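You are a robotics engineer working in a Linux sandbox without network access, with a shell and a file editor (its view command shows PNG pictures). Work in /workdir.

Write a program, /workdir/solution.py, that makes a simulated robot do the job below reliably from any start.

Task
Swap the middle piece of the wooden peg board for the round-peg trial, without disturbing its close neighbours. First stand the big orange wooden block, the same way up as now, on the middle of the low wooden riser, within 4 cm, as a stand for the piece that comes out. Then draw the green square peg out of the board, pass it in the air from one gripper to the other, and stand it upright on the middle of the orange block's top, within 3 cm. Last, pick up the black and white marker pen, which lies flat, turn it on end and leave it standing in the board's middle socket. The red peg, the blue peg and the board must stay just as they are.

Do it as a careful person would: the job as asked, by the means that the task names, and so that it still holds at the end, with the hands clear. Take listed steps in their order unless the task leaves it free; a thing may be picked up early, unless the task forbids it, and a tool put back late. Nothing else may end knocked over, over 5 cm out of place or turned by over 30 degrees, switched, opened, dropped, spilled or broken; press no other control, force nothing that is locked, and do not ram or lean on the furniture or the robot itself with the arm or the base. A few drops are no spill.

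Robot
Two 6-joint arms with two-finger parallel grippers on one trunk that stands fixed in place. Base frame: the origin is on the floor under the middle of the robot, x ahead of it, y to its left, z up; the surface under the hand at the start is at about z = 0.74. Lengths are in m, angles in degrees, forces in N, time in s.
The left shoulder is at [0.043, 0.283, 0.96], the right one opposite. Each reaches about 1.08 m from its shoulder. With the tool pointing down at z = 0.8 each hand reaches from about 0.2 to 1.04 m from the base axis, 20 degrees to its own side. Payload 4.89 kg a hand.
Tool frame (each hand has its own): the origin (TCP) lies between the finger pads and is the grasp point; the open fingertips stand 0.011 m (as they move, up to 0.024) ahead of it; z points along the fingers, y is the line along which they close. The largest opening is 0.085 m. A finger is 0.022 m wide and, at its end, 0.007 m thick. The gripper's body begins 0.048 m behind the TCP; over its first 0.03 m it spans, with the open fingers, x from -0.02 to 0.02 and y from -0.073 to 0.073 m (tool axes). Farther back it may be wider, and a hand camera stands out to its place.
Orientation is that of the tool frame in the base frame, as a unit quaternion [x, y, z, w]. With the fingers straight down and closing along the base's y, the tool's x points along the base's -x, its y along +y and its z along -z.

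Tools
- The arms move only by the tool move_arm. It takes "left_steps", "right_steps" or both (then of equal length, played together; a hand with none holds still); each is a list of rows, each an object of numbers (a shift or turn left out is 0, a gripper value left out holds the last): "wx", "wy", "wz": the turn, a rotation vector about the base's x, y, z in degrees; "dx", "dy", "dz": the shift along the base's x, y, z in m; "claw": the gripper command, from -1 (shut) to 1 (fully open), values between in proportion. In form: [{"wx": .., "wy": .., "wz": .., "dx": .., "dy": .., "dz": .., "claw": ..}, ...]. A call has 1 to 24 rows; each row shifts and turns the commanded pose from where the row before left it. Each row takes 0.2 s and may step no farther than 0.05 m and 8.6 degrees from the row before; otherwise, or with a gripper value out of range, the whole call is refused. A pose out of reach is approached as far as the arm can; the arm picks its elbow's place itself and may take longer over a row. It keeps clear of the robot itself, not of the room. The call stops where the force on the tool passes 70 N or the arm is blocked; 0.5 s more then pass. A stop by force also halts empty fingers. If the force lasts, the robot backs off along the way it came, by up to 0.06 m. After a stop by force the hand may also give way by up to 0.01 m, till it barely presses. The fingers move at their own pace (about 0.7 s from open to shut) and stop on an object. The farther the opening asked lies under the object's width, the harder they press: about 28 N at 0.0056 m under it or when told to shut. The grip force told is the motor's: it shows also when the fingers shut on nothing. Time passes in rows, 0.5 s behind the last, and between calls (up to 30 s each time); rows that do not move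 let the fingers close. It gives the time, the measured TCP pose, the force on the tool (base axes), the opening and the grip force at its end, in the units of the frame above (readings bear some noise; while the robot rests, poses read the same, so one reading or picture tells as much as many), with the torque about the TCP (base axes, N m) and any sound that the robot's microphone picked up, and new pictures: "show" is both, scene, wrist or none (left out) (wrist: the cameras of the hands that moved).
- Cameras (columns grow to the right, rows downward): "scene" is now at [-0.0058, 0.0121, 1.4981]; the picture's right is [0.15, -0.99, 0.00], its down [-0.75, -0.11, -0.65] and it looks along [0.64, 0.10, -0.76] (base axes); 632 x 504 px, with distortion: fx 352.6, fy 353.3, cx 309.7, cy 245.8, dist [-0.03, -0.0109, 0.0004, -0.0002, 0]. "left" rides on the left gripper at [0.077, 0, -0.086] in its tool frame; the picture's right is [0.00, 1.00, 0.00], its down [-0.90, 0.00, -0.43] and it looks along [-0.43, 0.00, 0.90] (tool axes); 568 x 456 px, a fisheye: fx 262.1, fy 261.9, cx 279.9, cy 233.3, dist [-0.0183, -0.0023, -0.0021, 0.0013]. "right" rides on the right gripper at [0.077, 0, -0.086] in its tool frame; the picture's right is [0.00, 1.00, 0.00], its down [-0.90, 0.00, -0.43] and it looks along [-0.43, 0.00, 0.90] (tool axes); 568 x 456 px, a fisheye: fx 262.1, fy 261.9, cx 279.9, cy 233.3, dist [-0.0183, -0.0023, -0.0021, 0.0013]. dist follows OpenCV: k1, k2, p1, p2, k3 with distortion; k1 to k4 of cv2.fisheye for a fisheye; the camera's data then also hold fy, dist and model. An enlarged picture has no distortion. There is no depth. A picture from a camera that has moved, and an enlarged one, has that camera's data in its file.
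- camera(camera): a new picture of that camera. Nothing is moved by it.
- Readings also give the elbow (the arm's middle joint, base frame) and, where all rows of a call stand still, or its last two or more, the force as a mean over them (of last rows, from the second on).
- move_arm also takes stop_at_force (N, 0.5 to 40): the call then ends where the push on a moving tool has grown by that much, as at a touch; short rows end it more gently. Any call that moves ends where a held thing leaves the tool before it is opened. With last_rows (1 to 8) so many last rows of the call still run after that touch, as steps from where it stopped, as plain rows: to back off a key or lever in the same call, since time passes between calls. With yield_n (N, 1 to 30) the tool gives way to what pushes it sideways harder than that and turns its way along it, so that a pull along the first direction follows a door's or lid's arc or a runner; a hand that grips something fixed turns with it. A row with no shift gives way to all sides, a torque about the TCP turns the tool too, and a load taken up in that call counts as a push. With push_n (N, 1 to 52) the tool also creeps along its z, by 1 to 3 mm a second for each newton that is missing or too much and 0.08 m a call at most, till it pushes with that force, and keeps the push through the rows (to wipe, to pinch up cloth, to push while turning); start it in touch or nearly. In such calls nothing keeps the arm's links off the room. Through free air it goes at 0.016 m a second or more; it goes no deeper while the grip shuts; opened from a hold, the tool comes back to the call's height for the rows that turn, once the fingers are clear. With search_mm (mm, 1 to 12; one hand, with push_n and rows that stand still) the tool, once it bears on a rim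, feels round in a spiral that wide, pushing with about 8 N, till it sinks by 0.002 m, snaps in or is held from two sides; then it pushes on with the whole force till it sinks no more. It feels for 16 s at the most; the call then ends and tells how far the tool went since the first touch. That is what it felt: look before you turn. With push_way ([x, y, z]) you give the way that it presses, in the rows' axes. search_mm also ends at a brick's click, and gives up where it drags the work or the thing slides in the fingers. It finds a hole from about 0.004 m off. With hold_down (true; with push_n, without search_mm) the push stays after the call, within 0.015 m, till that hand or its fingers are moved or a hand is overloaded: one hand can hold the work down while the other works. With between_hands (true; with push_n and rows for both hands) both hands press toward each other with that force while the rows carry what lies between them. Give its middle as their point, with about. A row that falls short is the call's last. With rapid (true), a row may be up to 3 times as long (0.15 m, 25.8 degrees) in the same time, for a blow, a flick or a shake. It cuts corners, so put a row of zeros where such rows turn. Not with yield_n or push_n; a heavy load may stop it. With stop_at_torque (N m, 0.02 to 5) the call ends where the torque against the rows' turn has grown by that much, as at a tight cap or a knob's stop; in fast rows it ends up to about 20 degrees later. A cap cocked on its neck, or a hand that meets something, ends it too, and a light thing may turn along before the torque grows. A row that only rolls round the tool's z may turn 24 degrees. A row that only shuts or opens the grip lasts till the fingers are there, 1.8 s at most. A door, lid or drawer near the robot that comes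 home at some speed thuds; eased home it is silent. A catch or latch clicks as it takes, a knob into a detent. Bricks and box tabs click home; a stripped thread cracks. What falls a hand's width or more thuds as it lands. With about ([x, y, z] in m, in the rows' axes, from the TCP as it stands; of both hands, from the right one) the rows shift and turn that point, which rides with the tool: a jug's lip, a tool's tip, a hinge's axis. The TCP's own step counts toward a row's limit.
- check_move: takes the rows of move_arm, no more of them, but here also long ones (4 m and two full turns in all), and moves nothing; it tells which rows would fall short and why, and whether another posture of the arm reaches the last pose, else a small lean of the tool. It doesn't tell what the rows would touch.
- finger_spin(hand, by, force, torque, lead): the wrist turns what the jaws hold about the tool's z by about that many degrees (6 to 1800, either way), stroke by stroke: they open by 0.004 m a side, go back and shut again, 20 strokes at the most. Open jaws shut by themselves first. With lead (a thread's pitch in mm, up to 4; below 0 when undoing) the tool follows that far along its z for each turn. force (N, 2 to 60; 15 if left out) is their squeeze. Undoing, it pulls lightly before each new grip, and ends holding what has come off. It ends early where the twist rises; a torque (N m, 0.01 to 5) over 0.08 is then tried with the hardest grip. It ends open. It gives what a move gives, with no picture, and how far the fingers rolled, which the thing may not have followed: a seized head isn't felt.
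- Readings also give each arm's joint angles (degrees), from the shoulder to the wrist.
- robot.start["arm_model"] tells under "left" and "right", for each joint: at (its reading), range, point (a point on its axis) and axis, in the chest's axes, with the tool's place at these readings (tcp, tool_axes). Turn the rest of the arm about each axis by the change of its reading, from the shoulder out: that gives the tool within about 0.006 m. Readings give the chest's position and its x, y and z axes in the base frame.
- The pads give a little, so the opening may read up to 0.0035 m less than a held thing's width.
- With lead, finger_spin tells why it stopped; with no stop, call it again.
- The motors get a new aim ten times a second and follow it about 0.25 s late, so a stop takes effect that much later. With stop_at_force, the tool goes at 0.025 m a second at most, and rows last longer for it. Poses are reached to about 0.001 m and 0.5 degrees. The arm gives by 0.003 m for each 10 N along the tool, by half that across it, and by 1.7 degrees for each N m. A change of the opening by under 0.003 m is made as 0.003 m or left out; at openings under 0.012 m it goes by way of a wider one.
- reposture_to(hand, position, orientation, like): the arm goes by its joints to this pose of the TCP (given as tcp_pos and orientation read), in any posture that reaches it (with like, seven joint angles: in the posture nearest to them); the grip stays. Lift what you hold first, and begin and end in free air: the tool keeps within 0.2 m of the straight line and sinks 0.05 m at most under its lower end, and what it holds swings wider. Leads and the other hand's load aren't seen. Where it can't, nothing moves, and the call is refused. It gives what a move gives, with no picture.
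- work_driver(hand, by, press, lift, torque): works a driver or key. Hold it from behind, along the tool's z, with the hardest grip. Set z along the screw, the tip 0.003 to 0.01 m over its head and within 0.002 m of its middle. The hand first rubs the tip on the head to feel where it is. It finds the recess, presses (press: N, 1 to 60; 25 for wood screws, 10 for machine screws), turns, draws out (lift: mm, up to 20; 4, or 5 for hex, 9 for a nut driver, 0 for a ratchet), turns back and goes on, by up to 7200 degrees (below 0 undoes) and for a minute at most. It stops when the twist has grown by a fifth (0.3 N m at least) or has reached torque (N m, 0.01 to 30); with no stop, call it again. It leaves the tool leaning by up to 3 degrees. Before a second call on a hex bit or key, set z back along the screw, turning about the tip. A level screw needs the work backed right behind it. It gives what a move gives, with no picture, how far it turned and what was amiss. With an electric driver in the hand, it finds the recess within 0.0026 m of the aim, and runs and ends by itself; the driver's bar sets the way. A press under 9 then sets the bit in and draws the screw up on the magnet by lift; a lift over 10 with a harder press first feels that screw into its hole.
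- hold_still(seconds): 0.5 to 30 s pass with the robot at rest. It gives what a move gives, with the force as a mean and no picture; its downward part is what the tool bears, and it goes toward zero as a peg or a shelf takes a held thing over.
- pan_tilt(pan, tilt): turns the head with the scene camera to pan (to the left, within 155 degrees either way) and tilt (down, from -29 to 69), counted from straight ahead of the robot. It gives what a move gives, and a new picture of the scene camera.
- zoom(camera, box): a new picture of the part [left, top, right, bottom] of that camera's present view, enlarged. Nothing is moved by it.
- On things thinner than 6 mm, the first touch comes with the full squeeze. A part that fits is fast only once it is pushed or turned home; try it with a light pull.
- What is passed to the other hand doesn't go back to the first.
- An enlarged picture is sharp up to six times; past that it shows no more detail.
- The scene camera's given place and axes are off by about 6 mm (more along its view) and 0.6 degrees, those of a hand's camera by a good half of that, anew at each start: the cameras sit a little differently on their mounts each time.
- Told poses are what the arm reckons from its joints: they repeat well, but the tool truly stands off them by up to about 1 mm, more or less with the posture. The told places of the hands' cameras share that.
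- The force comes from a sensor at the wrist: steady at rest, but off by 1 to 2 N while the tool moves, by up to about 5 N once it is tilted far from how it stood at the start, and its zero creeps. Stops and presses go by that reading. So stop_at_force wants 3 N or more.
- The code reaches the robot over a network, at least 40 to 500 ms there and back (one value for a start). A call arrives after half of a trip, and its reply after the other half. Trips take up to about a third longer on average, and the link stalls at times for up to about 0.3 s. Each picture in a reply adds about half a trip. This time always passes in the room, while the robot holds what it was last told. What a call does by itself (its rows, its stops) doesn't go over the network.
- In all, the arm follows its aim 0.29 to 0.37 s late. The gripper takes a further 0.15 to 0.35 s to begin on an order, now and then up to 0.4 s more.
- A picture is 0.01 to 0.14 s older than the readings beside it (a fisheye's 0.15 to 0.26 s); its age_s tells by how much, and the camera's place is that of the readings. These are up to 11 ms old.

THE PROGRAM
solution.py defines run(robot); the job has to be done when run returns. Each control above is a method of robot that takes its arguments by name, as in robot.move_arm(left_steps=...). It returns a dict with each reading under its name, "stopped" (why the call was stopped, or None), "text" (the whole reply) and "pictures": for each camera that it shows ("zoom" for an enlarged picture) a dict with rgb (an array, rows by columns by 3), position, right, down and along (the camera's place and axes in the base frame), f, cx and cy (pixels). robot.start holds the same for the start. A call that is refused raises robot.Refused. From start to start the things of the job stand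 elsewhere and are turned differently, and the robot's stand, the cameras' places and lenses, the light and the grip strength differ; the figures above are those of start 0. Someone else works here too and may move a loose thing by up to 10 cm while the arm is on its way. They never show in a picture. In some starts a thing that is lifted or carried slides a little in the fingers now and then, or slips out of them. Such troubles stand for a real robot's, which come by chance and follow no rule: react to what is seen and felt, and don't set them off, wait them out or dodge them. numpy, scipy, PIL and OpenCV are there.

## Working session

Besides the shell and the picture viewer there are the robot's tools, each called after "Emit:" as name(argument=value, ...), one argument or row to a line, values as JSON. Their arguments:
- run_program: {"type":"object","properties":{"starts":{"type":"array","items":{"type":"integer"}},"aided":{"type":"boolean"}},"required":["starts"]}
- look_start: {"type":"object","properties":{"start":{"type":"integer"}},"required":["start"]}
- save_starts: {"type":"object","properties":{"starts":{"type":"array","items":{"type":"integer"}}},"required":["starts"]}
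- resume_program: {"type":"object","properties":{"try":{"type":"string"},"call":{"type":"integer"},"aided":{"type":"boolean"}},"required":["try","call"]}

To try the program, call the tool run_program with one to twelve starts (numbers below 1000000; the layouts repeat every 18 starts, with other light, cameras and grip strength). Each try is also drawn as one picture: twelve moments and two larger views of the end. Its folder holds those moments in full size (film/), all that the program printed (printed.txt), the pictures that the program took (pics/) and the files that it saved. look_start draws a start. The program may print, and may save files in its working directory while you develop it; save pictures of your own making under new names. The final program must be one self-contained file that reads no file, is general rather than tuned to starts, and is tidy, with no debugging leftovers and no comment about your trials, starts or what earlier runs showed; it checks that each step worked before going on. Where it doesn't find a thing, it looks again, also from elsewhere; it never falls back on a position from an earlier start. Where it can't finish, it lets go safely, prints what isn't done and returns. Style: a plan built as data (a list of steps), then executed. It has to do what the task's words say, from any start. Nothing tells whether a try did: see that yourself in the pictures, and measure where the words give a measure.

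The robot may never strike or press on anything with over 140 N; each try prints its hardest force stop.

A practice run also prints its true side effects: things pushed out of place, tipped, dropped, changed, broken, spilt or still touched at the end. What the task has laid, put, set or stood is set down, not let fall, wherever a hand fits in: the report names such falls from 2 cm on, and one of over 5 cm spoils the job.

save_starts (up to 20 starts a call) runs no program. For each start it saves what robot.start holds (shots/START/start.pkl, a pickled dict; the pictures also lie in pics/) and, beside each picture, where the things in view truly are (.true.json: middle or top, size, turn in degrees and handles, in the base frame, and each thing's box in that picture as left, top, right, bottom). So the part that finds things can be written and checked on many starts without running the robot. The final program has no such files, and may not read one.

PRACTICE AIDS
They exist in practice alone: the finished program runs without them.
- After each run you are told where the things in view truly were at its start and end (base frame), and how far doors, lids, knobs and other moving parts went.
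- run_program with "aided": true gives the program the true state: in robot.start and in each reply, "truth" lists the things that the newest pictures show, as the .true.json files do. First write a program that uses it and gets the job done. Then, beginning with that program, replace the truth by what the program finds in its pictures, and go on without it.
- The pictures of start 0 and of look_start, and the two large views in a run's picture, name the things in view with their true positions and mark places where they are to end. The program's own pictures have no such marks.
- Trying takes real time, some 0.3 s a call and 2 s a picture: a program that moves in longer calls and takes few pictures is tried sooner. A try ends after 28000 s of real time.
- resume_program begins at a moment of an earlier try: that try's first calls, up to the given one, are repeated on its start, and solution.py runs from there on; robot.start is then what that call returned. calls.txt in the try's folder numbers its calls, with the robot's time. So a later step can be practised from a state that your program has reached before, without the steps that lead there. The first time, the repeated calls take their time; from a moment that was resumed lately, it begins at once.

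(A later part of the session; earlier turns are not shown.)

View /workdir/dev/scenes0.png

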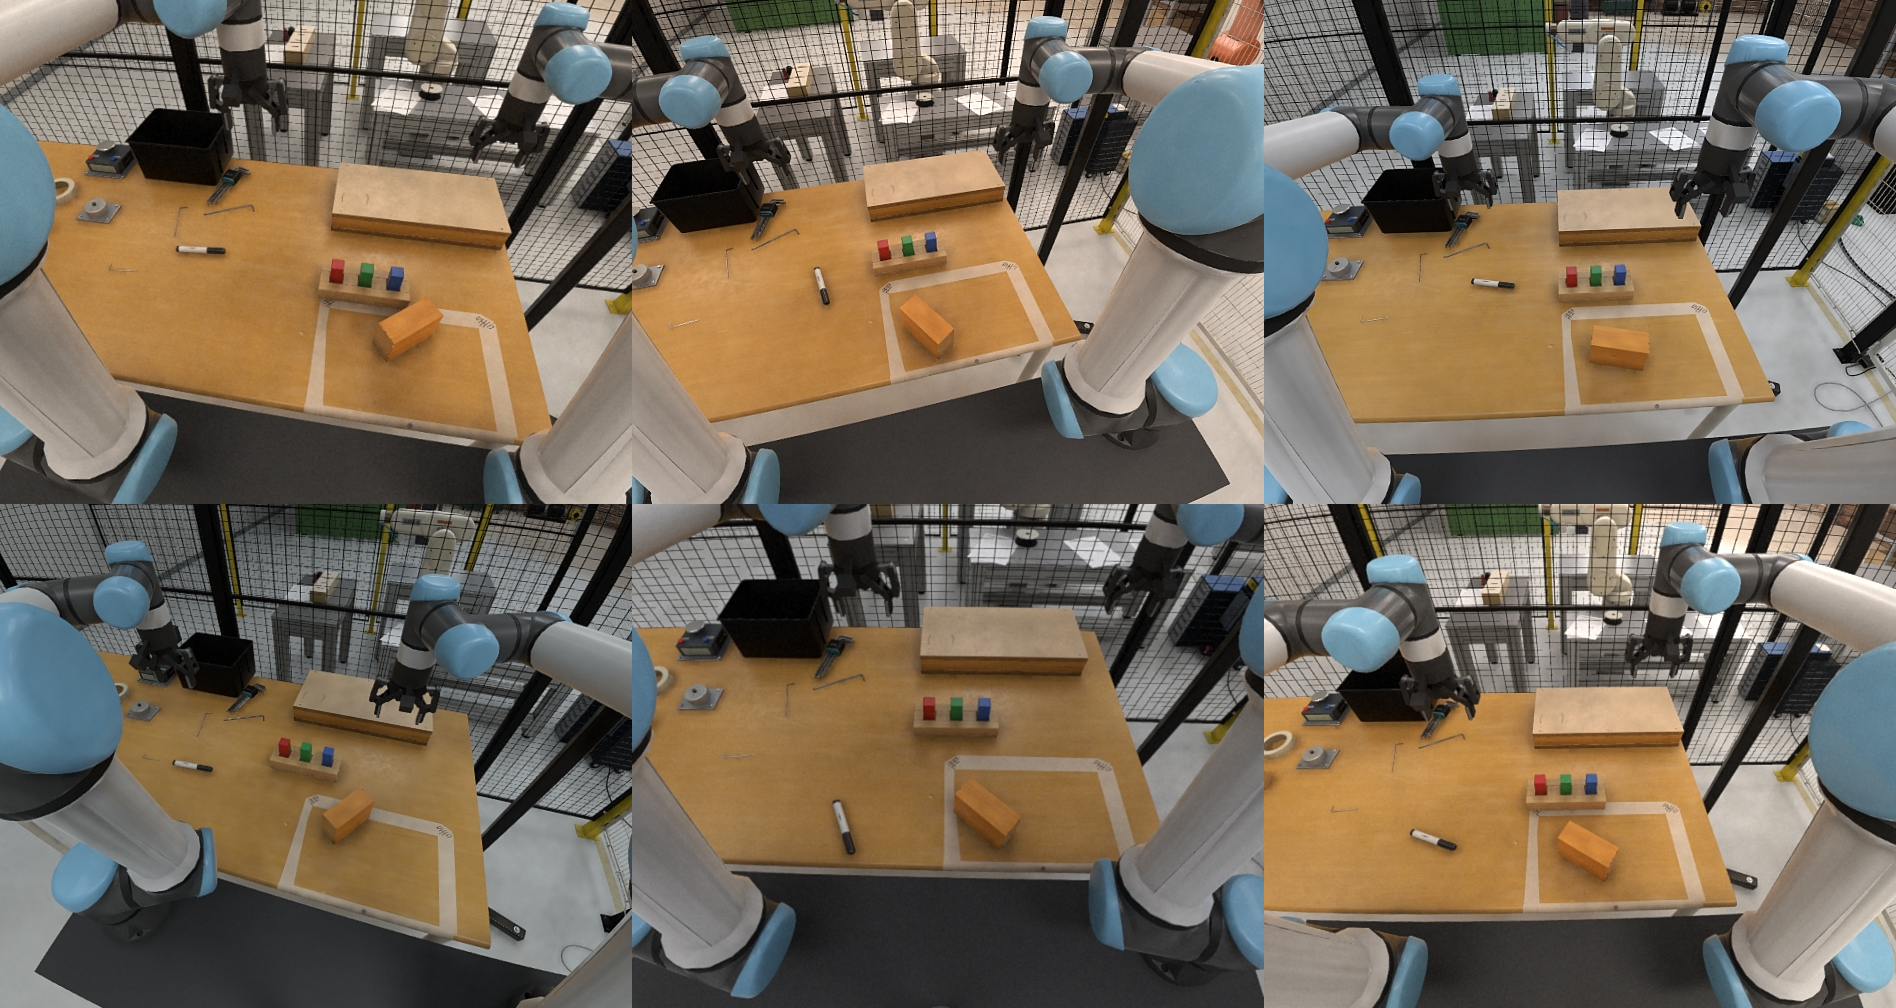

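View /workdir/dev/scenes1.png

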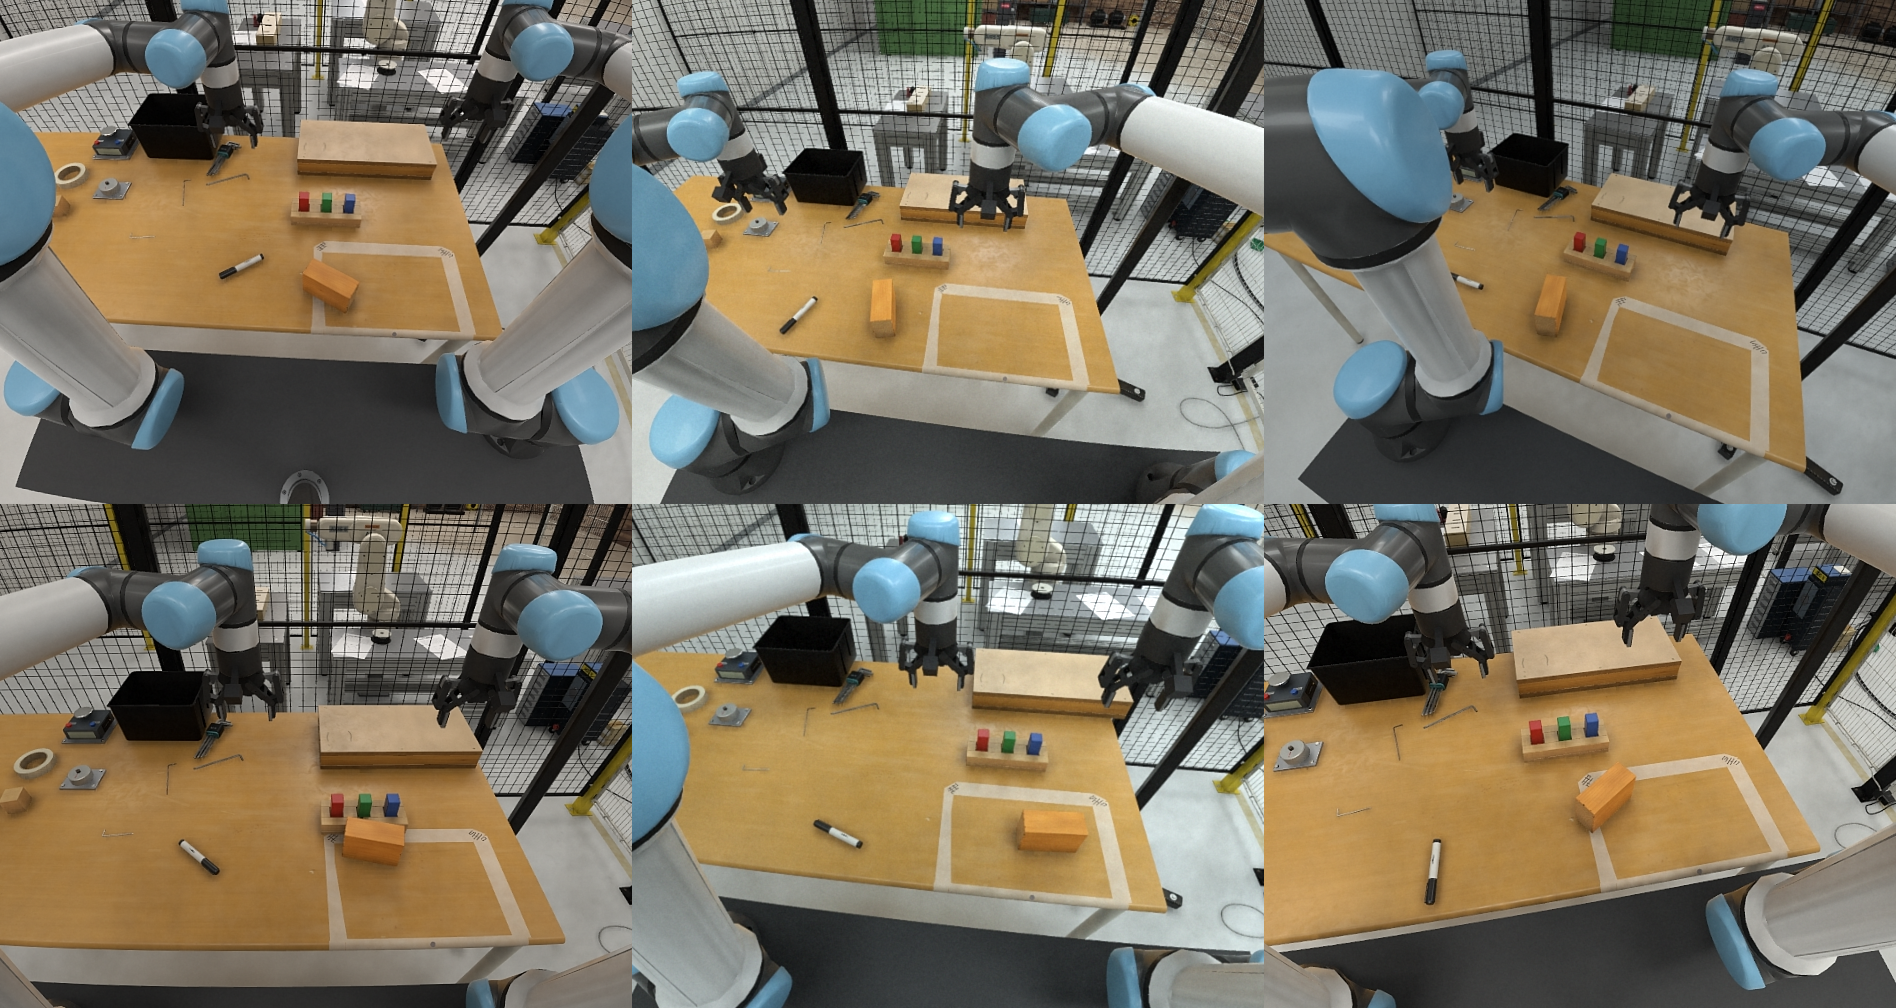

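View /workdir/dev/scenes2.png

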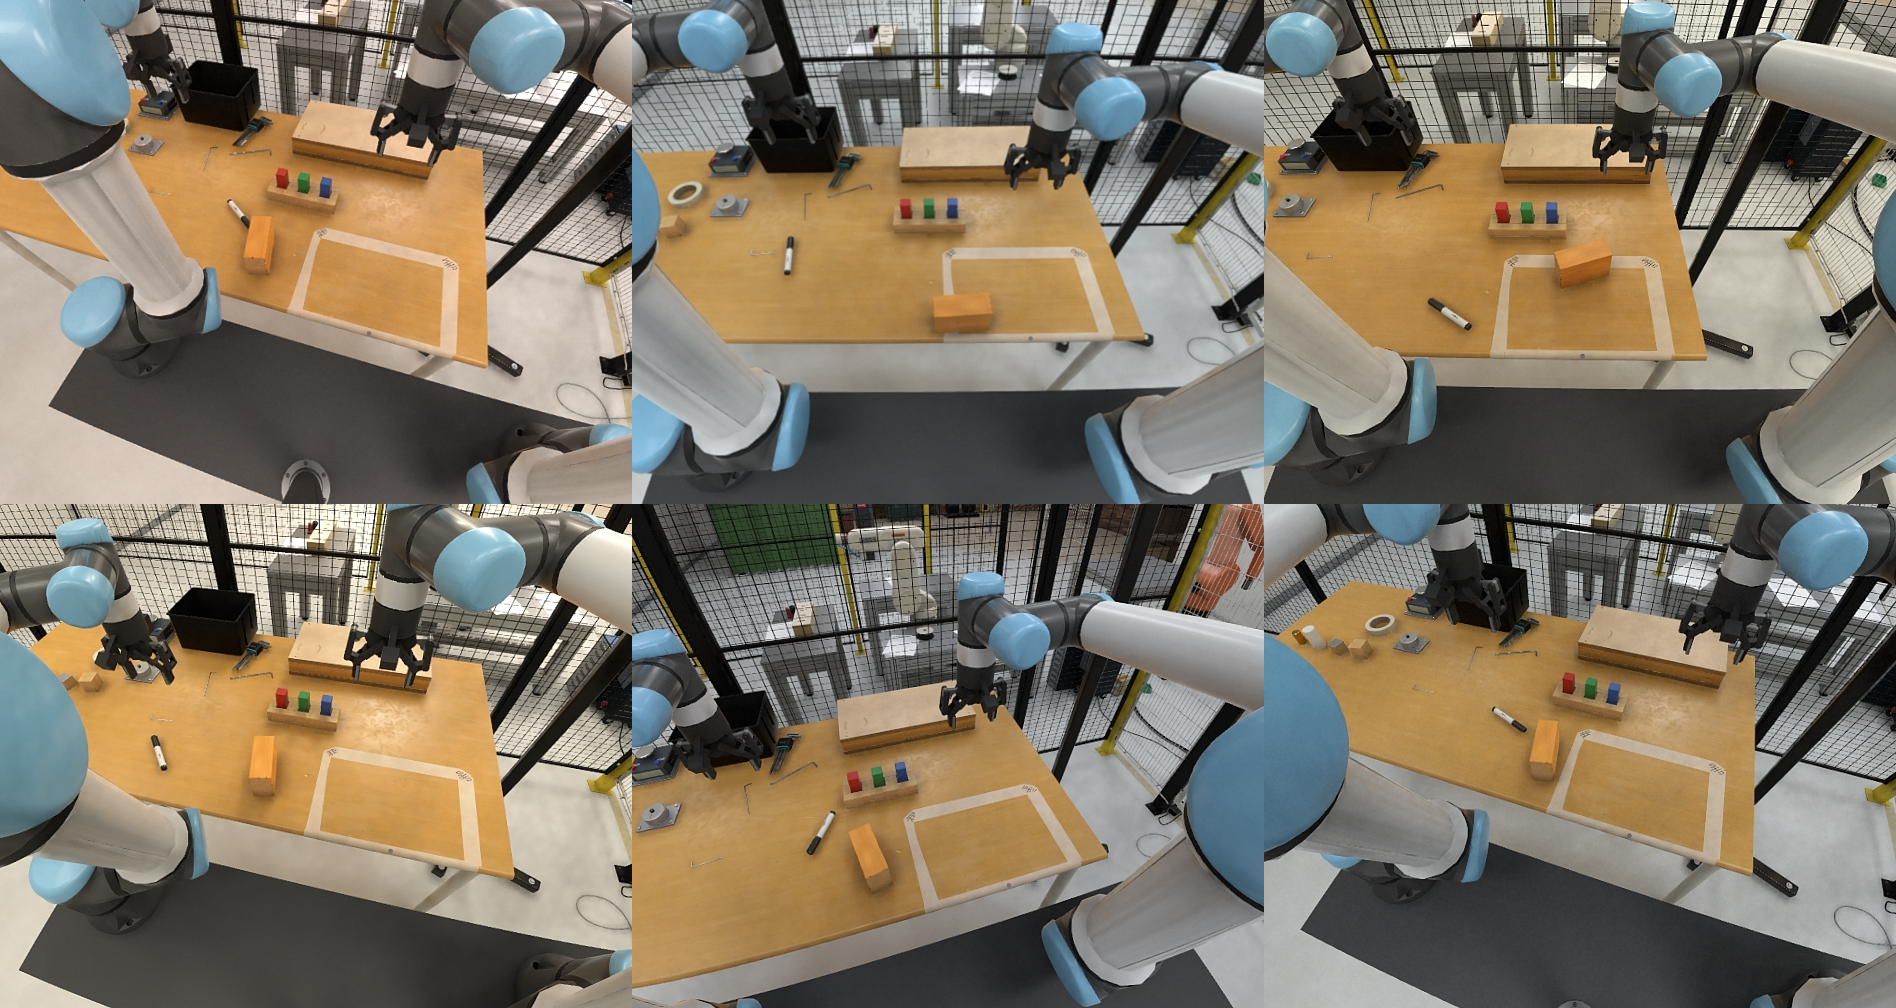

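```bash
cd /workdir; cat > solution.py <<'E'
import numpy as np, time
def run(robot):
    r=robot.zoom(camera='scene',box=[150,215,256,300])
    print({k:(v.shape if k=='rgb' else v) for k,v in r['pictures']['zoom'].items()}); print(r['text']); print(list(r.keys()))
    robot.zoom(camera='scene',box=[300,240,460,368])
    robot.zoom(camera='scene',box=[310,120,530,296])
    robot.zoom(camera='scene',box=[180,20,330,140])
    r=robot.zoom(camera='left',box=[330,110,430,190])
    print({k:(v.shape if k=='rgb' else v) for k,v in r['pictures']['zoom'].items()}); print(r['text'])
    # turn left hand 90 deg, bring nearer to the head
    rows=[dict(wz=7.5,dx=-0.01,dy=-0.01,dz=-0.005)]*12
    print(robot.check_move(left_steps=rows))
    r=robot.move_arm(left_steps=rows,show='scene'); print(r['text']); print({k:v for k,v in r.items() if k not in('text','pictures')})
    r=robot.move_arm(left_steps=[dict(wx=-7.5,claw=-0.3)]*6,show='both'); print(r['text'])
    robot.zoom(camera='scene',box=[150,20,400,220])
    r=robot.pan_tilt(pan=0,tilt=50); print(r['text'])
    r=robot.hold_still(seconds=0.5); print(r['text']);print({k:v for k,v in r.items() if k not in('text','pictures')})
    r=robot.camera(camera='left'); print(r['text']); print(list(r.keys()))
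E
```

```text
(no output)
```

Emit:
run_program(
  starts=[0],
  aided=true,
)

```text
start 0: the program ran to its end; ended at 10 s after 12 calls; force stops 0; side effects: none; picture: runs/002_start0/film.png
truly, at the start (base frame, m): wooden block middle [0.386, -0.149, 0.786], turned -52.0 degrees; wooden riser top [0.821, -0.188, 0.813], turned -90.0 degrees; green square peg middle [0.505, -0.05, 0.794], turned -90.0 degrees; marker pen middle [0.561, 0.401, 0.749], turned -84.0 degrees; middle peg socket top [0.505, -0.05, 0.752], turned -90.0 degrees; red square peg middle [0.505, 0.02, 0.794], turned -90.0 degrees; blue square peg middle [0.505, -0.12, 0.794], turned -90.0 degrees; wooden riser middle [0.821, -0.188, 0.776], turned -90.0 degrees; peg board middle [0.505, -0.05, 0.761], turned -90.0 degrees; loose 5 mm hex key middle [0.725, 0.371, 0.742], turned -65.0 degrees
truly, at the end (base frame, m): wooden block middle [0.386, -0.149, 0.786], turned -52.0 degrees; wooden riser top [0.821, -0.188, 0.813], turned -90.0 degrees; green square peg middle [0.505, -0.05, 0.794], turned -90.0 degrees; marker pen middle [0.561, 0.401, 0.749], turned -84.0 degrees; middle peg socket top [0.505, -0.05, 0.752], turned -90.0 degrees; red square peg middle [0.505, 0.02, 0.794], turned -90.0 degrees; blue square peg middle [0.505, -0.12, 0.794], turned -90.0 degrees; wooden riser middle [0.821, -0.188, 0.776], turned -90.0 degrees; peg board middle [0.505, -0.05, 0.761], turned -90.0 degrees
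.14, 0.16, -0.03]
right_moment: [-0.01, 0.0, 0.0]
right_gripper_width: 0.0853
right_grip_force: 0.1
right_joint angles: [-1.3, 19.1, 0.0, 82.0, 101.1, 90.0, -1.2]
right_elbow: [0.1992, -0.416, 1.3619]
chest position: [0.0001, 0.0001, 0.9599]
chest axes: [[1.0, 0.0, 0.0], [0.0, 1.0, 0.0], [0.0, 0.0, 1.0]]
head pan, tilt: [0.0, 50.0]
{'stopped': None, 'clock': 10.1, 'left_tcp_pos': [0.4703, 0.098, 1.0684], 'left_orientation': [-0.653, 0.654, -0.271, -0.27], 'left_ft_force': [-0.3, -1.1, 1.5], 'left_mean force': [-0.32, -0.96, 1.29], 'left_moment': [0.24, -0.01, 0.07], 'left_gripper_width': 0.0296, 'left_grip_force': 0.2, 'left_joint angles': [2.3, -6.4, 0.0, 118.4, 114.4, 45.1, 93.2], 'left_elbow': [0.012, 0.415, 1.3819], 'right_tcp_pos': [0.6869, -0.2999, 1.0441], 'right_orientation': [0.0, 1.0, 0.0, 0.0], 'right_ft_force': [-0.1, 0.1, 0.1], 'right_mean force': [-0.14, 0.16, -0.03], 'right_moment': [-0.01, 0.0, 0.0], 'right_gripper_width': 0.0853, 'right_grip_force': 0.1, 'right_joint angles': [-1.3, 19.1, 0.0, 82.0, 101.1, 90.0, -1.2], 'right_elbow': [0.1992, -0.416, 1.3619], 'chest position': [0.0001, 0.0001, 0.9599], 'chest axes': [[1.0, 0.0, 0.0], [0.0, 1.0, 0.0], [0.0, 0.0, 1.0]], 'head pan, tilt': [0.0, 50.0], 'truth': [{'name': 'wooden block', 'centre': [0.386, -0.149, 0.786], 'size': [0.135, 0.055, 0.093], 'yaw': -52.0, 'tilt': 0, 'foot_top_z': [0.74, 0.833]}, {'name': 'wooden riser', 'top': [0.821, -0.188, 0.813], 'size': [0.44, 0.2], 'yaw': -90.0}, {'name': 'green square peg', 'centre': [0.505, -0.05, 0.794], 'size': [0.03, 0.03, 0.085], 'yaw': -90.0, 'tilt': 0, 'foot_top_z': [0.752, 0.837]}, {'name': 'marker pen', 'centre': [0.561, 0.401, 0.749], 'size': [0.135, 0.02, 0.018], 'yaw': -84.0, 'tilt': 0, 'foot_top_z': [0.74, 0.758]}, {'name': 'middle peg socket', 'top':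 [0.505, -0.05, 0.752], 'size': [0.034, 0.034], 'yaw': -90.0}, {'name': 'red square peg', 'centre': [0.505, 0.02, 0.794], 'size': [0.03, 0.03, 0.085], 'yaw': -90.0, 'tilt': 0, 'foot_top_z': [0.752, 0.837]}, {'name': 'blue square peg', 'centre': [0.505, -0.12, 0.794], 'size': [0.03, 0.03, 0.085], 'yaw': -90.0, 'tilt': 0, 'foot_top_z': [0.752, 0.837]}, {'name': 'wooden riser', 'centre': [0.821, -0.188, 0.776], 'size': [0.487, 0.238, 0.073], 'yaw': -90.0, 'tilt': 0, 'foot_top_z': [0.74, 0.813]}, {'name': 'peg board', 'centre': [0.505, -0.05, 0.761], 'size': [0.22, 0.08, 0.042], 'yaw': -90.0, 'tilt': 0, 'foot_top_z': [0.74, 0.782]}]}
taken
['stopped', 'text', 'taken', 'truth', 'pictures']
```

```bash
cd /workdir; ls runs/002_start0 runs/002_start0/*/; cat runs/002_start0/calls.txt; head -c 3500 runs/002_start0/printed.txt; pip list 2>/dev/null | head -40
```

```text
runs/002_start0:
calls.txt
film
film.png
pics
printed.txt
solution.py

runs/002_start0/film/:
00_0s.png
01_0s.png
02_5s.png
03_5s.png
04_5s.png
05_7s.png
06_7s.png
07_9s.png
08_9s.png
09_9s.png
10_10s.png
11_10s.png

runs/002_start0/pics/:
000_left.json
000_left.png
000_right.json
000_right.png
000_scene.json
000_scene.png
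001_zoom.json
001_zoom.png
002_zoom.json
002_zoom.png
003_zoom.json
003_zoom.png
004_zoom.json
004_zoom.png
005_zoom.json
005_zoom.png
007_scene.json
007_scene.png
008_left.json
008_left.png
008_scene.json
008_scene.png
009_zoom.json
009_zoom.png
010_scene.json
010_scene.png
012_left.json
012_left.png
1 0.2 s zoom
2 0.5 s zoom
3 0.7 s zoom
4 1.0 s zoom
5 1.3 s zoom
6 1.5 s check_move
7 4.8 s move_arm
8 7.0 s move_arm
9 7.5 s zoom
10 8.8 s pan_tilt
11 10.1 s hold_still
12 10.3 s camera
{'position': array([-0.0058,  0.0121,  1.4981]), 'right': array([ 0.1488, -0.9889,  0.    ]), 'down': array([-0.7539, -0.1135, -0.6471]), 'along': array([ 0.6399,  0.0963, -0.7624]), 'f': 2080.4, 'cx': 949.2, 'cy': 182.6, 'age_s': 0.026, 'rgb': (504, 632, 3)}
5.90 times; it has an f, cx and cy of its own
['stopped', 'text', '5.90 times; it has an f, cx and cy of its own', 'truth', 'pictures']
{'position': array([0.5135, 0.2185, 1.2141]), 'right': array([-2.e-04,  1.e+00, -2.e-03]), 'down': array([0.9026, 0.0011, 0.4305]), 'along': array([ 0.4305, -0.0017, -0.9026]), 'f': 1085.3, 'cx': -212.4, 'cy': 696.4, 'age_s': 0.18, 'rgb': (568, 568, 3)}
4.14 times; it has an f, cx and cy of its own
{'stopped': None, 'text': 'every row is in reach', 'every row is in reach': '', 'truth': [{'name': 'wooden block', 'centre': [0.386, -0.149, 0.786], 'size': [0.135, 0.055, 0.093], 'yaw': -52.0, 'tilt': 0, 'foot_top_z': [0.74, 0.833]}, {'name': 'wooden riser', 'top': [0.821, -0.188, 0.813], 'size': [0.44, 0.2], 'yaw': -90.0}, {'name': 'green square peg', 'centre': [0.505, -0.05, 0.794], 'size': [0.03, 0.03, 0.085], 'yaw': -90.0, 'tilt': 0, 'foot_top_z': [0.752, 0.837]}, {'name': 'marker pen', 'centre': [0.561, 0.401, 0.749], 'size': [0.135, 0.02, 0.018], 'yaw': -84.0, 'tilt': 0, 'foot_top_z': [0.74, 0.758]},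 {'name': 'middle peg socket', 'top': [0.505, -0.05, 0.752], 'size': [0.034, 0.034], 'yaw': -90.0}, {'name': 'red square peg', 'centre': [0.505, 0.02, 0.794], 'size': [0.03, 0.03, 0.085], 'yaw': -90.0, 'tilt': 0, 'foot_top_z': [0.752, 0.837]}, {'name': 'blue square peg', 'centre': [0.505, -0.12, 0.794], 'size': [0.03, 0.03, 0.085], 'yaw': -90.0, 'tilt': 0, 'foot_top_z': [0.752, 0.837]}, {'name': 'wooden riser', 'centre': [0.821, -0.188, 0.776], 'size': [0.487, 0.238, 0.073], 'yaw': -90.0, 'tilt': 0, 'foot_top_z': [0.74, 0.813]}, {'name': 'peg board', 'centre': [0.505, -0.05, 0.761], 'size': [0.22, 0.08, 0.042], 'yaw': -90.0, 'tilt': 0, 'foot_top_z': [0.74, 0.782]}, {'name': 'loose 5 mm hex key', 'centre': [0.725, 0.371, 0.742], 'size': [0.152, 0.031, 0.005], 'yaw': -65.0, 'tilt': 0, 'foot_top_z': [0.74, 0.745]}], 'pictures': {}}
clock: 4.8
left_tcp_pos: [0.4703, 0.098, 1.0683]
left_orientation: [0.707, -0.707, 0.001, -0.002]
left_ft_force: [0.2, 0.0, 0.3]
left_moment: [0.0, 0.03, 0.01]
left_gripper_width: 0.0853
left_grip_force: 0.0
left_joint angles: [23.3, 2.5, 0.0, 98.4, 101.1, 90.1, 113.3]
left_elbow: [0.0742, 0.406, 1.3847]
right_tcp_pos: [0.6869, -0.3, 1.044]
right_orientation: [0.0, 1.0, 0.0, 0.0]
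right_ft_force: [0.2, 0.2, -0.1]
right_moment: [-0.03, 0.03, 0.0]
right_gripper_width: 0.0853
right_grip_force: 0.0
right_joint angles: [-1.3, 19.1, 0.0, 82.0, 101.1, 90.0, -1.2]
right_elbow: [0.1992, -0.416, 1.3619]
left joints allow a turn about the tool's z of: [280.0, -60.0]
chest position: [0.0001, 0.0001, 0.9599]
chest axes: [[1.0, 0.0, 0.0], [0.0, 1.0, 0.0], [0.0, 0.0, 1.0]]
head pan, tilt: [8.6, 49.7]
{'stopped': None, 'clock': 4.8, 'left_tcp_pos': [0.4703, 0.098, 1.0683], 'left_orientation': [0.707, -0.707, 0.001, -0.002], 'left_ft_force': [0.2, 0.0, 0.3], 'left_moment': [0.0, 0.03, 0.01], 'left_gripper_width': 0.0853, 'left_grip_force': 0.0, 'left_joint angles': [23.3, 2.5, 0.0, 98.4, 101.1, 90.1, 113.3], 'left_elbow': [0.0742, 0.406, 1.3847], 'right_tcp_pos': [0.6869, -0.3, 1.044], 'right_orientation': [0.0, 1.0, 0.0, 0.0], 'right_ft_force': [0.2, 0.2, -0.1], 'right_moment': [-0.03, 0.03, 0.0], 'right_gripper_width': 0.0853, 'right_grip_forc
```

```bash
cd /workdir; cat > dev/sheet.py <<'E'
import sys
from PIL import Image, ImageDraw
def sheet(out, files, cols=3, w=632, h=504):
    rows=(len(files)+cols-1)//cols
    W=Image.new('RGB',(w*cols,h*rows))
    for k,f in enumerate(files):
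        im=Image.open(f).convert('RGB'); s=min(w/im.width,h/im.height)
        im=im.resize((int(im.width*s),int(im.height*s)),Image.LANCZOS)
        ImageDraw.Draw(im).text((3,3),'/'.join(f.split('/')[-3:]).replace('/pics',''),fill=(255,255,0))
        W.paste(im,(w*(k%cols),h*(k//cols)))
    W.save(out)
if __name__=='__main__':
    cols=int(sys.argv[1]); w=int(sys.argv[2])
    sheet('/workdir/dev/sheet.png',sys.argv[3:],cols,w,int(w*504/632))
E
p=runs/002_start0/pics; python3 dev/sheet.py 3 632 $p/001_zoom.png $p/002_zoom.png $p/003_zoom.png $p/005_zoom.png $p/009_zoom.png $p/008_left.png
```

```text
(no output)
```

View /workdir/dev/sheet.png

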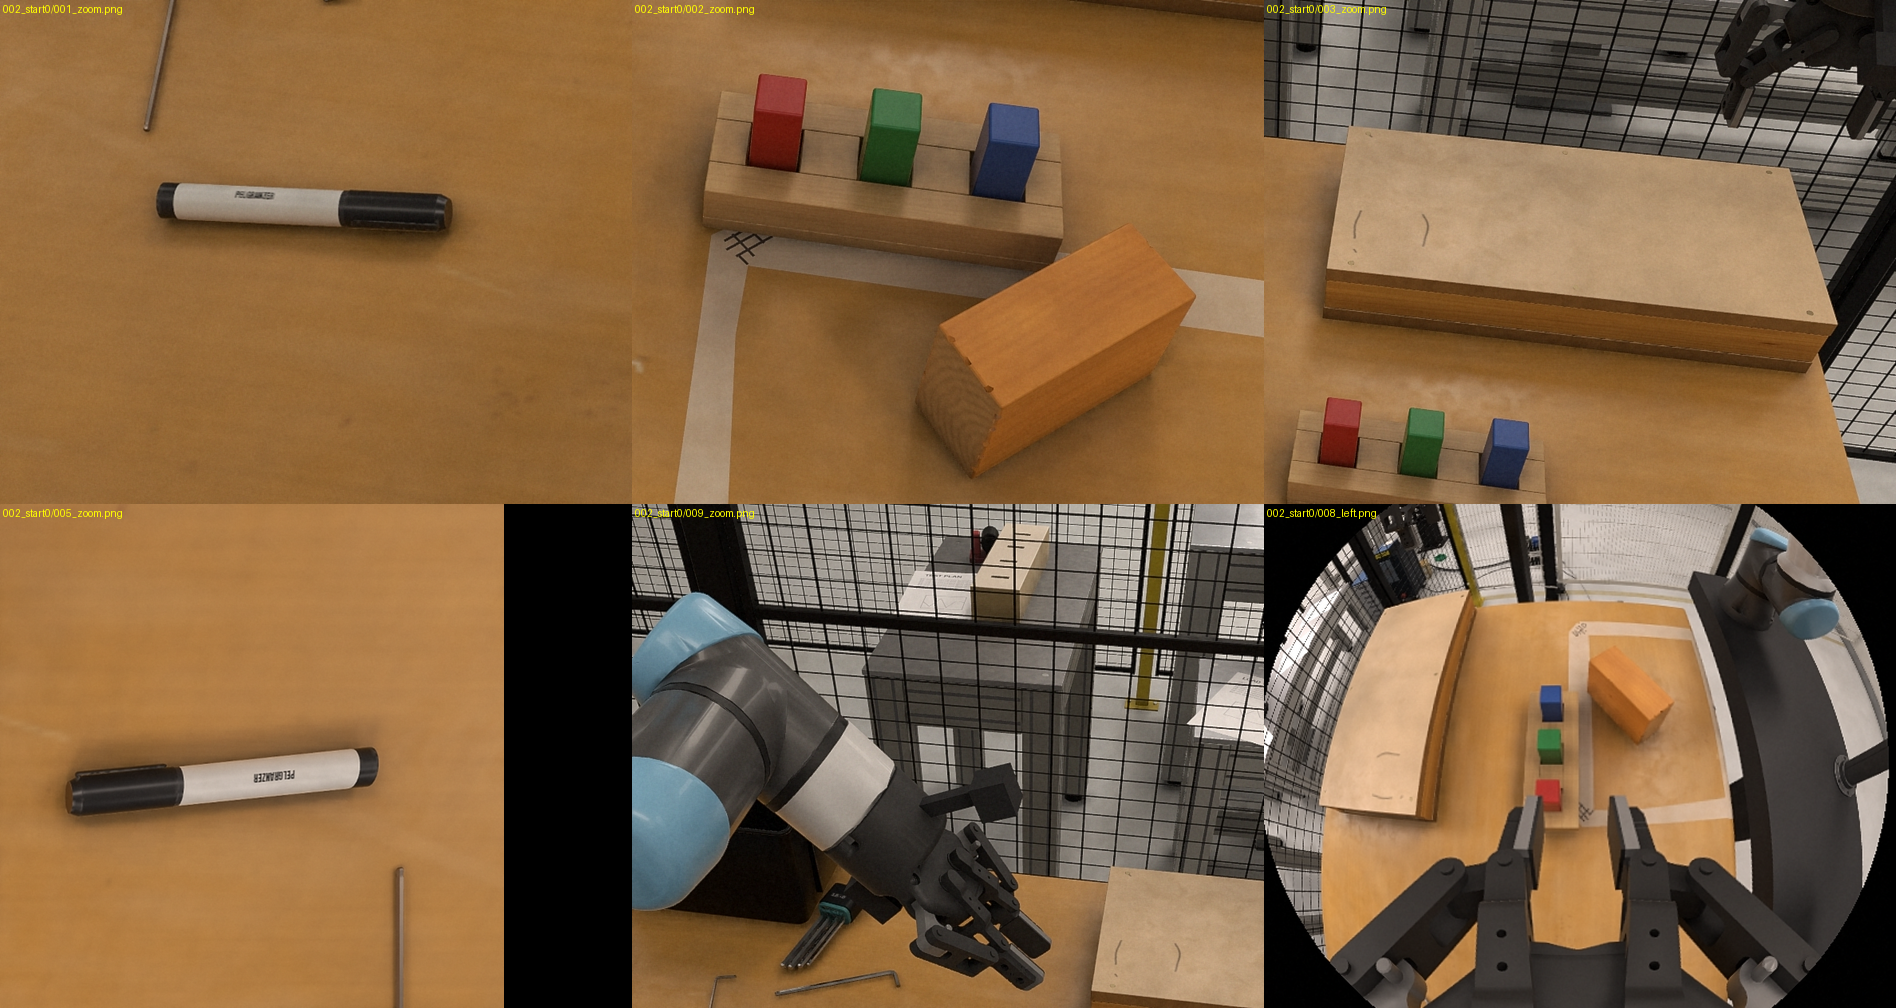

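```bash
cd /workdir; mkdir -p parts; cat > parts/10_geometry.py <<'E'
"""Peg-board swap: block onto the riser, green peg hand to hand onto the block, pen into the socket."""
from dataclasses import dataclass, field
from itertools import product

import cv2
import numpy as np
from scipy.spatial.transform import Rotation

# ---------------------------------------------------------------- the things (sizes in m)

TABLE_Z = 0.74
SIZE = {
    "block": np.array([0.135, 0.055, 0.093]),
    "riser": np.array([0.487, 0.238, 0.073]),
    "board": np.array([0.220, 0.080, 0.042]),   # x runs from the red peg to the blue one
    "peg": np.array([0.030, 0.030, 0.085]),
    "pen": np.array([0.018, 0.018, 0.135]),     # z runs from the butt to the cap
}
PEG_PITCH = 0.07
SOCKET_DEPTH = 0.03
HANDS = ("left", "right")
OTHER = {"left": "right", "right": "left"}
UP = np.array([0.0, 0.0, 1.0])


class Trouble(Exception):
    """A step did not work out."""


# ---------------------------------------------------------------- poses as 4 x 4 matrices

def make_pose(rotation=None, position=(0, 0, 0)):
    pose = np.eye(4)
    if rotation is not None:
        pose[:3, :3] = rotation
    pose[:3, 3] = position
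    return pose


def shift(x=0.0, y=0.0, z=0.0):
    return make_pose(position=(x, y, z))


def turn(axis, degrees):
    return make_pose(Rotation.from_euler(axis, degrees, degrees=True).as_matrix())


def twist(six):
    """Pose from three shifts and a rotation vector."""
    return make_pose(Rotation.from_rotvec(six[3:]).as_matrix(), six[:3])


def inverse(pose):
    return np.linalg.inv(pose)


def apply(pose, points):
    return points @ np.swapaxes(pose[..., :3, :3], -1, -2) + pose[..., None, :3, 3]


def unit(vector):
    return vector / np.maximum(np.linalg.norm(vector, axis=-1, keepdims=True), 1e-12)


def gap(a, b):
    """Distance (m) and angle (degrees) between two poses."""
    angle = Rotation.from_matrix(a[:3, :3].T @ b[:3, :3]).magnitude()
    return np.linalg.norm(a[:3, 3] - b[:3, 3]), np.degrees(angle)


def heading(vector):
    return np.degrees(np.arctan2(vector[1], vector[0]))


def lean(pose):
    """Angle of a pose's z axis from the vertical, in degrees."""
    return np.degrees(np.arccos(np.clip(pose[2, 2], -1, 1)))


TOOL_DOWN = np.diag([-1.0, 1.0, -1.0])


def tool_poses(coords):
    """Tool poses from rows of x, y, z, heading, roll, tilt.

    With a tilt above zero the fingers lean toward the heading and the camera is underneath."""
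    coords = np.atleast_2d(coords)
    poses = np.tile(np.eye(4), (len(coords), 1, 1))
    angles = coords[:, 3:] * [1, 1, -1]
    poses[:, :3, :3] = Rotation.from_euler("ZXY", angles, degrees=True).as_matrix() @ TOOL_DOWN
    poses[:, :3, 3] = coords[:, :3]
    return poses


def tool_pose(position, toward=0.0, tilt=0.0):
    return tool_poses([*position, toward, 0.0, tilt])[0]


def tool_coords(pose):
    angles = Rotation.from_matrix(pose[:3, :3] @ TOOL_DOWN).as_euler("ZXY", degrees=True)
    return np.r_[pose[:3, 3], angles * [1, 1, -1]]


def line(*coords):
    """Closely spaced tool poses along straight legs through the given tool coordinates."""
    rows = [coords[0]]
    for a, b in zip(coords, coords[1:]):
        count = max(np.linalg.norm(b[:3] - a[:3]) / 0.012, np.abs(b[3:] - a[3:]).max() / 4, 1)
        rows.extend(np.linspace(a, b, int(np.ceil(count)) + 1)[1:])
    return tool_poses(np.array(rows))


def straight(start, end):
    """The short straight path between two tool poses."""
    a, b = tool_coords(start), tool_coords(end)
    b[3:] = a[3:] + (b[3:] - a[3:] + 180) % 360 - 180
    return line(a, b)


# ---------------------------------------------------------------- arms

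def fingertip(opening):
    """How far the fingertips stand ahead of the TCP; they swing on links 57 mm long."""
    return np.sqrt(0.057 ** 2 - (opening / 2 - 0.005) ** 2) - 0.033


def hand_balls(opening):
    """Balls (x, y, z, radius) in the tool frame that cover the gripper and its camera."""
    tip, half = fingertip(opening), opening / 2
    balls = [(0.083, 0, -0.099, 0.024), (0.055, 0, -0.12, 0.012), (0, 0, -0.112, 0.04), (0, 0, -0.145, 0.04)]
    for side in (-1, 1):
        balls += [(x, side * (half + 0.004), tip - back, 0.004)
                  for x in (-0.007, 0.007) for back in (0.004, 0.018, 0.032)]
        balls += [(0, side * (half + 0.016), tip - 0.05, 0.015), (0, side * (0.03 + 0.55 * half), -0.068, 0.02),
                  (0, side * 0.02, -0.08, 0.022)]
    return np.array(balls)


def box_balls(size):
    """Balls (x, y, z, radius) that line the edges and faces of a box."""
    radius = min(size.min() / 2, 0.012)
    axes = [np.linspace(-s / 2 + radius, s / 2 - radius, int(np.ceil((s - 2 * radius) / 0.04)) + 1) for s in size]
    return np.array([(*point, radius) for point in product(*axes)])


class Arm:
    """Closed-form kinematics and a ball model of one six-joint arm, elbow up."""

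    def __init__(self, hand, start):
        model = start["arm_model"][hand]
        points = np.array(model["point"]) + start["chest position"]
        across = np.array(model["axis"][1])

        def in_plane(a, b):
            return np.linalg.norm(np.cross(points[a] - points[b], across))

        self.side = 1.0 if hand == "left" else -1.0
        self.base = points[0]
        self.upper, self.fore, self.wrist = in_plane(3, 0), in_plane(4, 3), in_plane(6, 5)
        self.offset = abs((points[5] - points[0]) @ across)
        self.tool = np.linalg.norm(np.array(model["tcp"]) - model["point"][6])
        self.limits = np.array(model["range"])[[0, 1, 3, 4, 5, 6]]

    def solve(self, poses):
        """Joint angles, and the places of the joints, for an array of tool poses; NaN out of reach."""
        def dot(a, b):
            return (a * b).sum(-1)

        along = poses[:, :3, 2]
        centre = poses[:, :3, 3] - self.tool * along
        arm = centre - self.base
        with np.errstate(invalid="ignore"):
            q1 = np.arctan2(-self.side * arm[:, 1], arm[:, 0]) - np.arcsin(self.offset / np.hypot(*arm[:, :2].T))
            ahead = np.stack([np.cos(q1), -self.side * np.sin(q1), 0 * q1], 1)
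            inward = np.stack([-np.sin(q1), -self.side * np.cos(q1), 0 * q1], 1)
            q5 = np.arccos(np.clip(dot(along, inward), -1, 1))
            pitch = np.arctan2(-dot(along, ahead), -along[:, 2])
            link = np.cos(pitch)[:, None] * ahead - np.sin(pitch)[:, None] * UP
            wrist = centre - self.wrist * link
            x, z = dot(wrist - self.base, ahead), wrist[:, 2] - self.base[2]
            q3 = np.arccos((x * x + z * z - self.upper ** 2 - self.fore ** 2) / (2 * self.upper * self.fore))
        q2 = np.arctan2(x, z) - np.arctan2(self.fore * np.sin(q3), self.upper + self.fore * np.cos(q3))
        q4 = (q2 + q3 - pitch + 1.33) % (2 * np.pi) - 1.33
        tool_x = poses[:, :3, 0]
        q6 = -self.side * np.arctan2(dot(np.cross(-link, tool_x), along), dot(-link, tool_x))
        elbow = self.base + self.upper * (np.sin(q2)[:, None] * ahead + np.cos(q2)[:, None] * UP)
        places = dict(inward=inward, elbow=elbow, wrist=wrist, link=link, centre=centre, along=along)
        return np.degrees(np.stack([q1, q2, q3, q4, q5, q6], 1)), places

    def slack(self, angles):
        """Degrees left to the nearest joint limit, stretched elbow or straight wrist; below 0 if none."""
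        room = np.minimum(angles - self.limits[:, 0], self.limits[:, 1] - angles).min(1)
        room = np.minimum.reduce([room, angles[:, 2] - 10, angles[:, 4] - 12, 165 - angles[:, 4]])
        return np.nan_to_num(room, nan=-90.0)

    def link_balls(self, places):
        """Balls over the shoulder with the upper arm, over the forearm, and over the wrist."""
        def rod(a, b, radius, count):
            share = np.linspace(0, 1, count)[None, :, None]
            points = a[:, None] * (1 - share) + b[:, None] * share
            return np.concatenate([points, np.full((*points.shape[:2], 1), radius)], 2)

        inward, elbow, wrist, centre = (places[k] for k in ("inward", "elbow", "wrist", "centre"))
        base = np.broadcast_to(self.base, elbow.shape)
        fore_end = wrist - (self.offset - 0.007) * inward
        upper = np.concatenate([rod(base - 0.14 * UP, base + 0.01 * UP, 0.068, 3),
                                rod(base + 0.14 * inward, elbow + 0.14 * inward, 0.066, 7)], 1)
        fore = np.concatenate([rod(elbow, elbow + 0.05 * inward, 0.062, 2), rod(elbow, fore_end, 0.046, 8)], 1)
        wrists = np.concatenate([rod(fore_end + 0.06 * inward, wrist - 0.02 * places["link"], 0.048, 2),
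                                 rod(centre - 0.02 * places["along"], centre + 0.06 * places["along"], 0.046, 3)], 1)
        return upper, fore, wrists


def placed(poses, balls):
    """Balls of the tool frame at each of the tool poses."""
    points = apply(poses, balls[:, :3])
    return np.concatenate([points, np.broadcast_to(balls[:, 3:], (*points.shape[:2], 1))], 2)


def ball_gap(a, b):
    """Smallest gap between two sets of balls, for each pose."""
    apart = np.linalg.norm(a[:, :, None, :3] - b[:, None, :, :3], axis=3)
    return (apart - a[:, :, None, 3] - b[:, None, :, 3]).min((1, 2))


def box_gap(balls, pose, size):
    outside = np.maximum(np.abs(apply(inverse(pose), balls[..., :3])) - size / 2, 0)
    return (np.linalg.norm(outside, axis=-1) - balls[..., 3]).min(1)


HEAD_POST = np.array([[(-0.05, 0, z, 0.07) for z in np.arange(0.8, 1.6, 0.08)]])
LINK_MARGIN = 0.02


@dataclass
class Space:
    """What one arm has to keep clear of, and what it carries."""
    arm: Arm
    opening: float
    boxes: list                 # (pose, size) of the things that stand about
    other_arm: np.ndarray       # balls, or None when that arm will make way
    load: np.ndarray = None     # balls of the held thing in the tool frame
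    fragile: list = field(default_factory=list)   # boxes that no load should pass over

    def tool_balls(self):
        balls = hand_balls(self.opening)
        return balls if self.load is None else np.vstack([balls, self.load])

    def judge(self, poses):
        """Joint angles, joint slack (degrees) and clearance (m) at each pose."""
        angles, places = self.arm.solve(poses)
        upper, fore, wrists = self.arm.link_balls(places)
        tool = placed(poses, self.tool_balls())
        links = np.concatenate([fore, wrists], 1) + [0, 0, 0, LINK_MARGIN]
        moving = np.concatenate([tool, links], 1)
        gaps = [(links[..., 2] - links[..., 3]).min(1) - TABLE_Z - 0.02,
                ball_gap(np.concatenate([tool, wrists], 1), upper) - 0.01, ball_gap(tool, fore),
                ball_gap(np.concatenate([moving, upper], 1), HEAD_POST)]
        gaps += [box_gap(moving, pose, size) for pose, size in self.boxes]
        if self.other_arm is not None:
            gaps.append(ball_gap(np.concatenate([moving, upper], 1), self.other_arm) - 0.01)
        return angles, self.arm.slack(angles), np.nan_to_num(np.min(gaps, 0), nan=-1.0)

    def quality(self, poses, margin=0.006):
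        """The least joint slack along a path, or None if the arm cannot follow it."""
        angles = self.arm.solve(poses)[0]
        if self.arm.slack(angles).min() < 0 or (len(poses) > 1 and np.abs(np.diff(angles, axis=0)).max() > 25):
            return None
        _, slack, clear = self.judge(poses)
        return slack.min() if clear.min() >= margin else None

    def over(self, balls, pose, size, margin):
        """Which balls are within the margin of a box, seen from above."""
        flat = balls[..., :3].copy()
        flat[..., 2] = pose[2, 3]
        outside = np.maximum(np.abs(apply(inverse(pose), flat)) - size / 2, 0)
        return np.linalg.norm(outside, axis=-1) < balls[..., 3] + margin

    def lifted(self, path, margin):
        """The path raised just as far as the tool needs to pass over the table and what is on it."""
        balls = placed(path, self.tool_balls())
        ground = np.full(balls.shape[:2], TABLE_Z)
        for pose, size in self.boxes:
            top = pose[2, 3] + np.abs(pose[2, :3]) @ size / 2
            ground = np.where(self.over(balls, pose, size, margin), np.maximum(ground, top), ground)
        need = (ground + margin + balls[..., 3] - balls[..., 2]).max(1).clip(0)
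        steps = np.abs(np.subtract.outer(np.arange(len(path)), np.arange(len(path))))
        raised = path.copy()
        raised[:, 2, 3] += (need[None] - 0.012 * np.maximum(steps - 1, 0)).max(1)
        return np.concatenate([straight(path[0], raised[0]), raised, straight(raised[-1], path[-1])])

    def passes_over_fragile(self, path):
        if self.load is None:
            return False
        balls = placed(path, self.load)
        return any(self.over(balls, pose, size, 0.035).any(1)[len(path) // 8:].any() for pose, size in self.fragile)

    def route(self, start, goal, margin=0.025):
        """A path between two tool poses: straight if that is free, else by the shortest free detour."""
        a, b = tool_coords(start), tool_coords(goal)
        roll = self.arm.solve(np.array([start, goal]))[0]
        if np.isnan(roll[1]).any():
            return None
        swing = self.arm.side * np.nan_to_num((roll[1, 5] - roll[0, 5]) - (roll[1, 0] - roll[0, 0]))
        b[3] += 360 * np.round((a[3] + swing - b[3]) / 360)
        detours = [(0.0, [])]
        for x, y, rise, share in product(np.arange(0.3, 0.85, 0.09), np.arange(-0.45, 0.7, 0.09), (0, 0.15), (0.5, 0, 1)):
            via = a + share * (b - a)
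            via[:3] = x, y, min(a[2], b[2]) + rise
            legs = np.linalg.norm(via[:3] - a[:3]) + np.linalg.norm(b[:3] - via[:3])
            detours.append((legs + 2 * rise + 0.3 * abs(share - 0.5), [via]))
        detours.sort(key=lambda detour: detour[0])
        ends = self.judge(np.array([start, goal]))[2].min()
        for careful in (True, False):
            for _, vias in detours[:400]:
                path = line(a, *vias, b)
                if careful and self.passes_over_fragile(path):
                    continue
                path = self.lifted(path, margin)
                if self.quality(path[1:], min(ends - 0.002, 0.012)) is not None:
                    return path
            if self.load is None or not self.fragile:
                break
        return None


E
cat > dev/t_kin.py <<'E'
exec(open('parts/10_geometry.py').read())
import pickle
for i in (0,3,8):
    s=pickle.load(open(f'shots/{i}/start.pkl','rb'))
    for h in HANDS:
        a=Arm(h,s)
        T=make_pose(Rotation.from_quat(s[h+'_orientation']).as_matrix(),s[h+'_tcp_pos'])
        q,p=a.solve(T[None]); print(h,q.round(1),s[h+'_joint angles'],a.base,a.upper,a.fore,a.wrist,a.offset,a.tool, tool_coords(T).round(2))
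a=Arm('left',s)
print(a.solve(make_pose(Rotation.from_quat([-0.653, 0.654, -0.271, -0.27]).as_matrix(),[0.4703, 0.098, 1.0684])[None])[0].round(1))
print(tool_pose((0,0,0),0,30).round(2))
E
python3 dev/t_kin.py
```

```text
left [[  7.2   4.7 102.1 106.8  90.    7.2]] [7.1, 8.1, 0.0, 83.4, 91.5, 90.0, 7.1] [0.0601 0.4201 0.9599] 0.42503156852807256 0.3919755003908611 0.14140644128077715 0.13399554999999996 0.14200007042251778 [ 0.59  0.22  1.13 -0.    0.   -0.  ]
right [[ -1.3  18.2  98.7 116.9  90.   -1.3]] [-1.3, 19.1, 0.0, 81.9, 101.1, 90.0, -1.2] [ 0.0601 -0.4199  0.9599] 0.42502062967977217 0.39200685856603984 0.14144378947752217 0.13396192 0.14200003521126325 [ 0.69 -0.3   1.04 -0.    0.   -0.  ]
left [[-28.3  -7.2 124.  116.8  90.  -28.3]] [-28.3, -6.2, 0.0, 107.7, 101.5, 90.0, -28.3] [0.0601 0.4198 0.9601] 0.4250349352848459 0.39205154791226027 0.14138387301875247 0.13395236 0.14210003518648404 [ 0.51  0.51  1.06 -0.    0.   -0.  ]
right [[ 24.4  16.9 101.9 118.8  89.9  24.4]] [24.4, 17.3, 0.0, 85.7, 103.0, 90.0, 24.4] [ 0.0601 -0.4202  0.9601] 0.4249891014795861 0.3919587780499512 0.1414318313055962 0.13400881999999992 0.14200007042251778 [ 0.56 -0.05  1.04 -0.    0.11 -0.  ]
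left [[-30.9  -1.6 120.8 119.   90.  -30.9]] [-30.9, -1.2, 0.0, 104.7, 103.3, 90.0, -30.9] [0.0599 0.4199 0.9599] 0.42498842101085066 0.39197148840874224 0.14142488667002284 0.13403435999999996 0.14200035211223952 [ 0.53  0.55  1.05  0.   -0.11 -0.11]
right [[ 27.5  17.9  94.9 113.   90.1  27.6]] [27.5, 19.8, 0.0, 77.1, 97.1, 90.0, 27.6] [ 0.0599 -0.4201  0.9599] 0.4249554464310817 0.39198686567117885 0.1414055311245583 0.13397937999999995 0.14200059859028766 [ 0.56 -0.01  1.07 -0.11  0.    0.23]
[[ 11.7   0.2 128.3 140.   46.2 106.2]]
[[-0.87  0.    0.5   0.  ]
 [ 0.    1.    0.    0.  ]
 [-0.5   0.   -0.87  0.  ]
 [ 0.    0.    0.    1.  ]]
```

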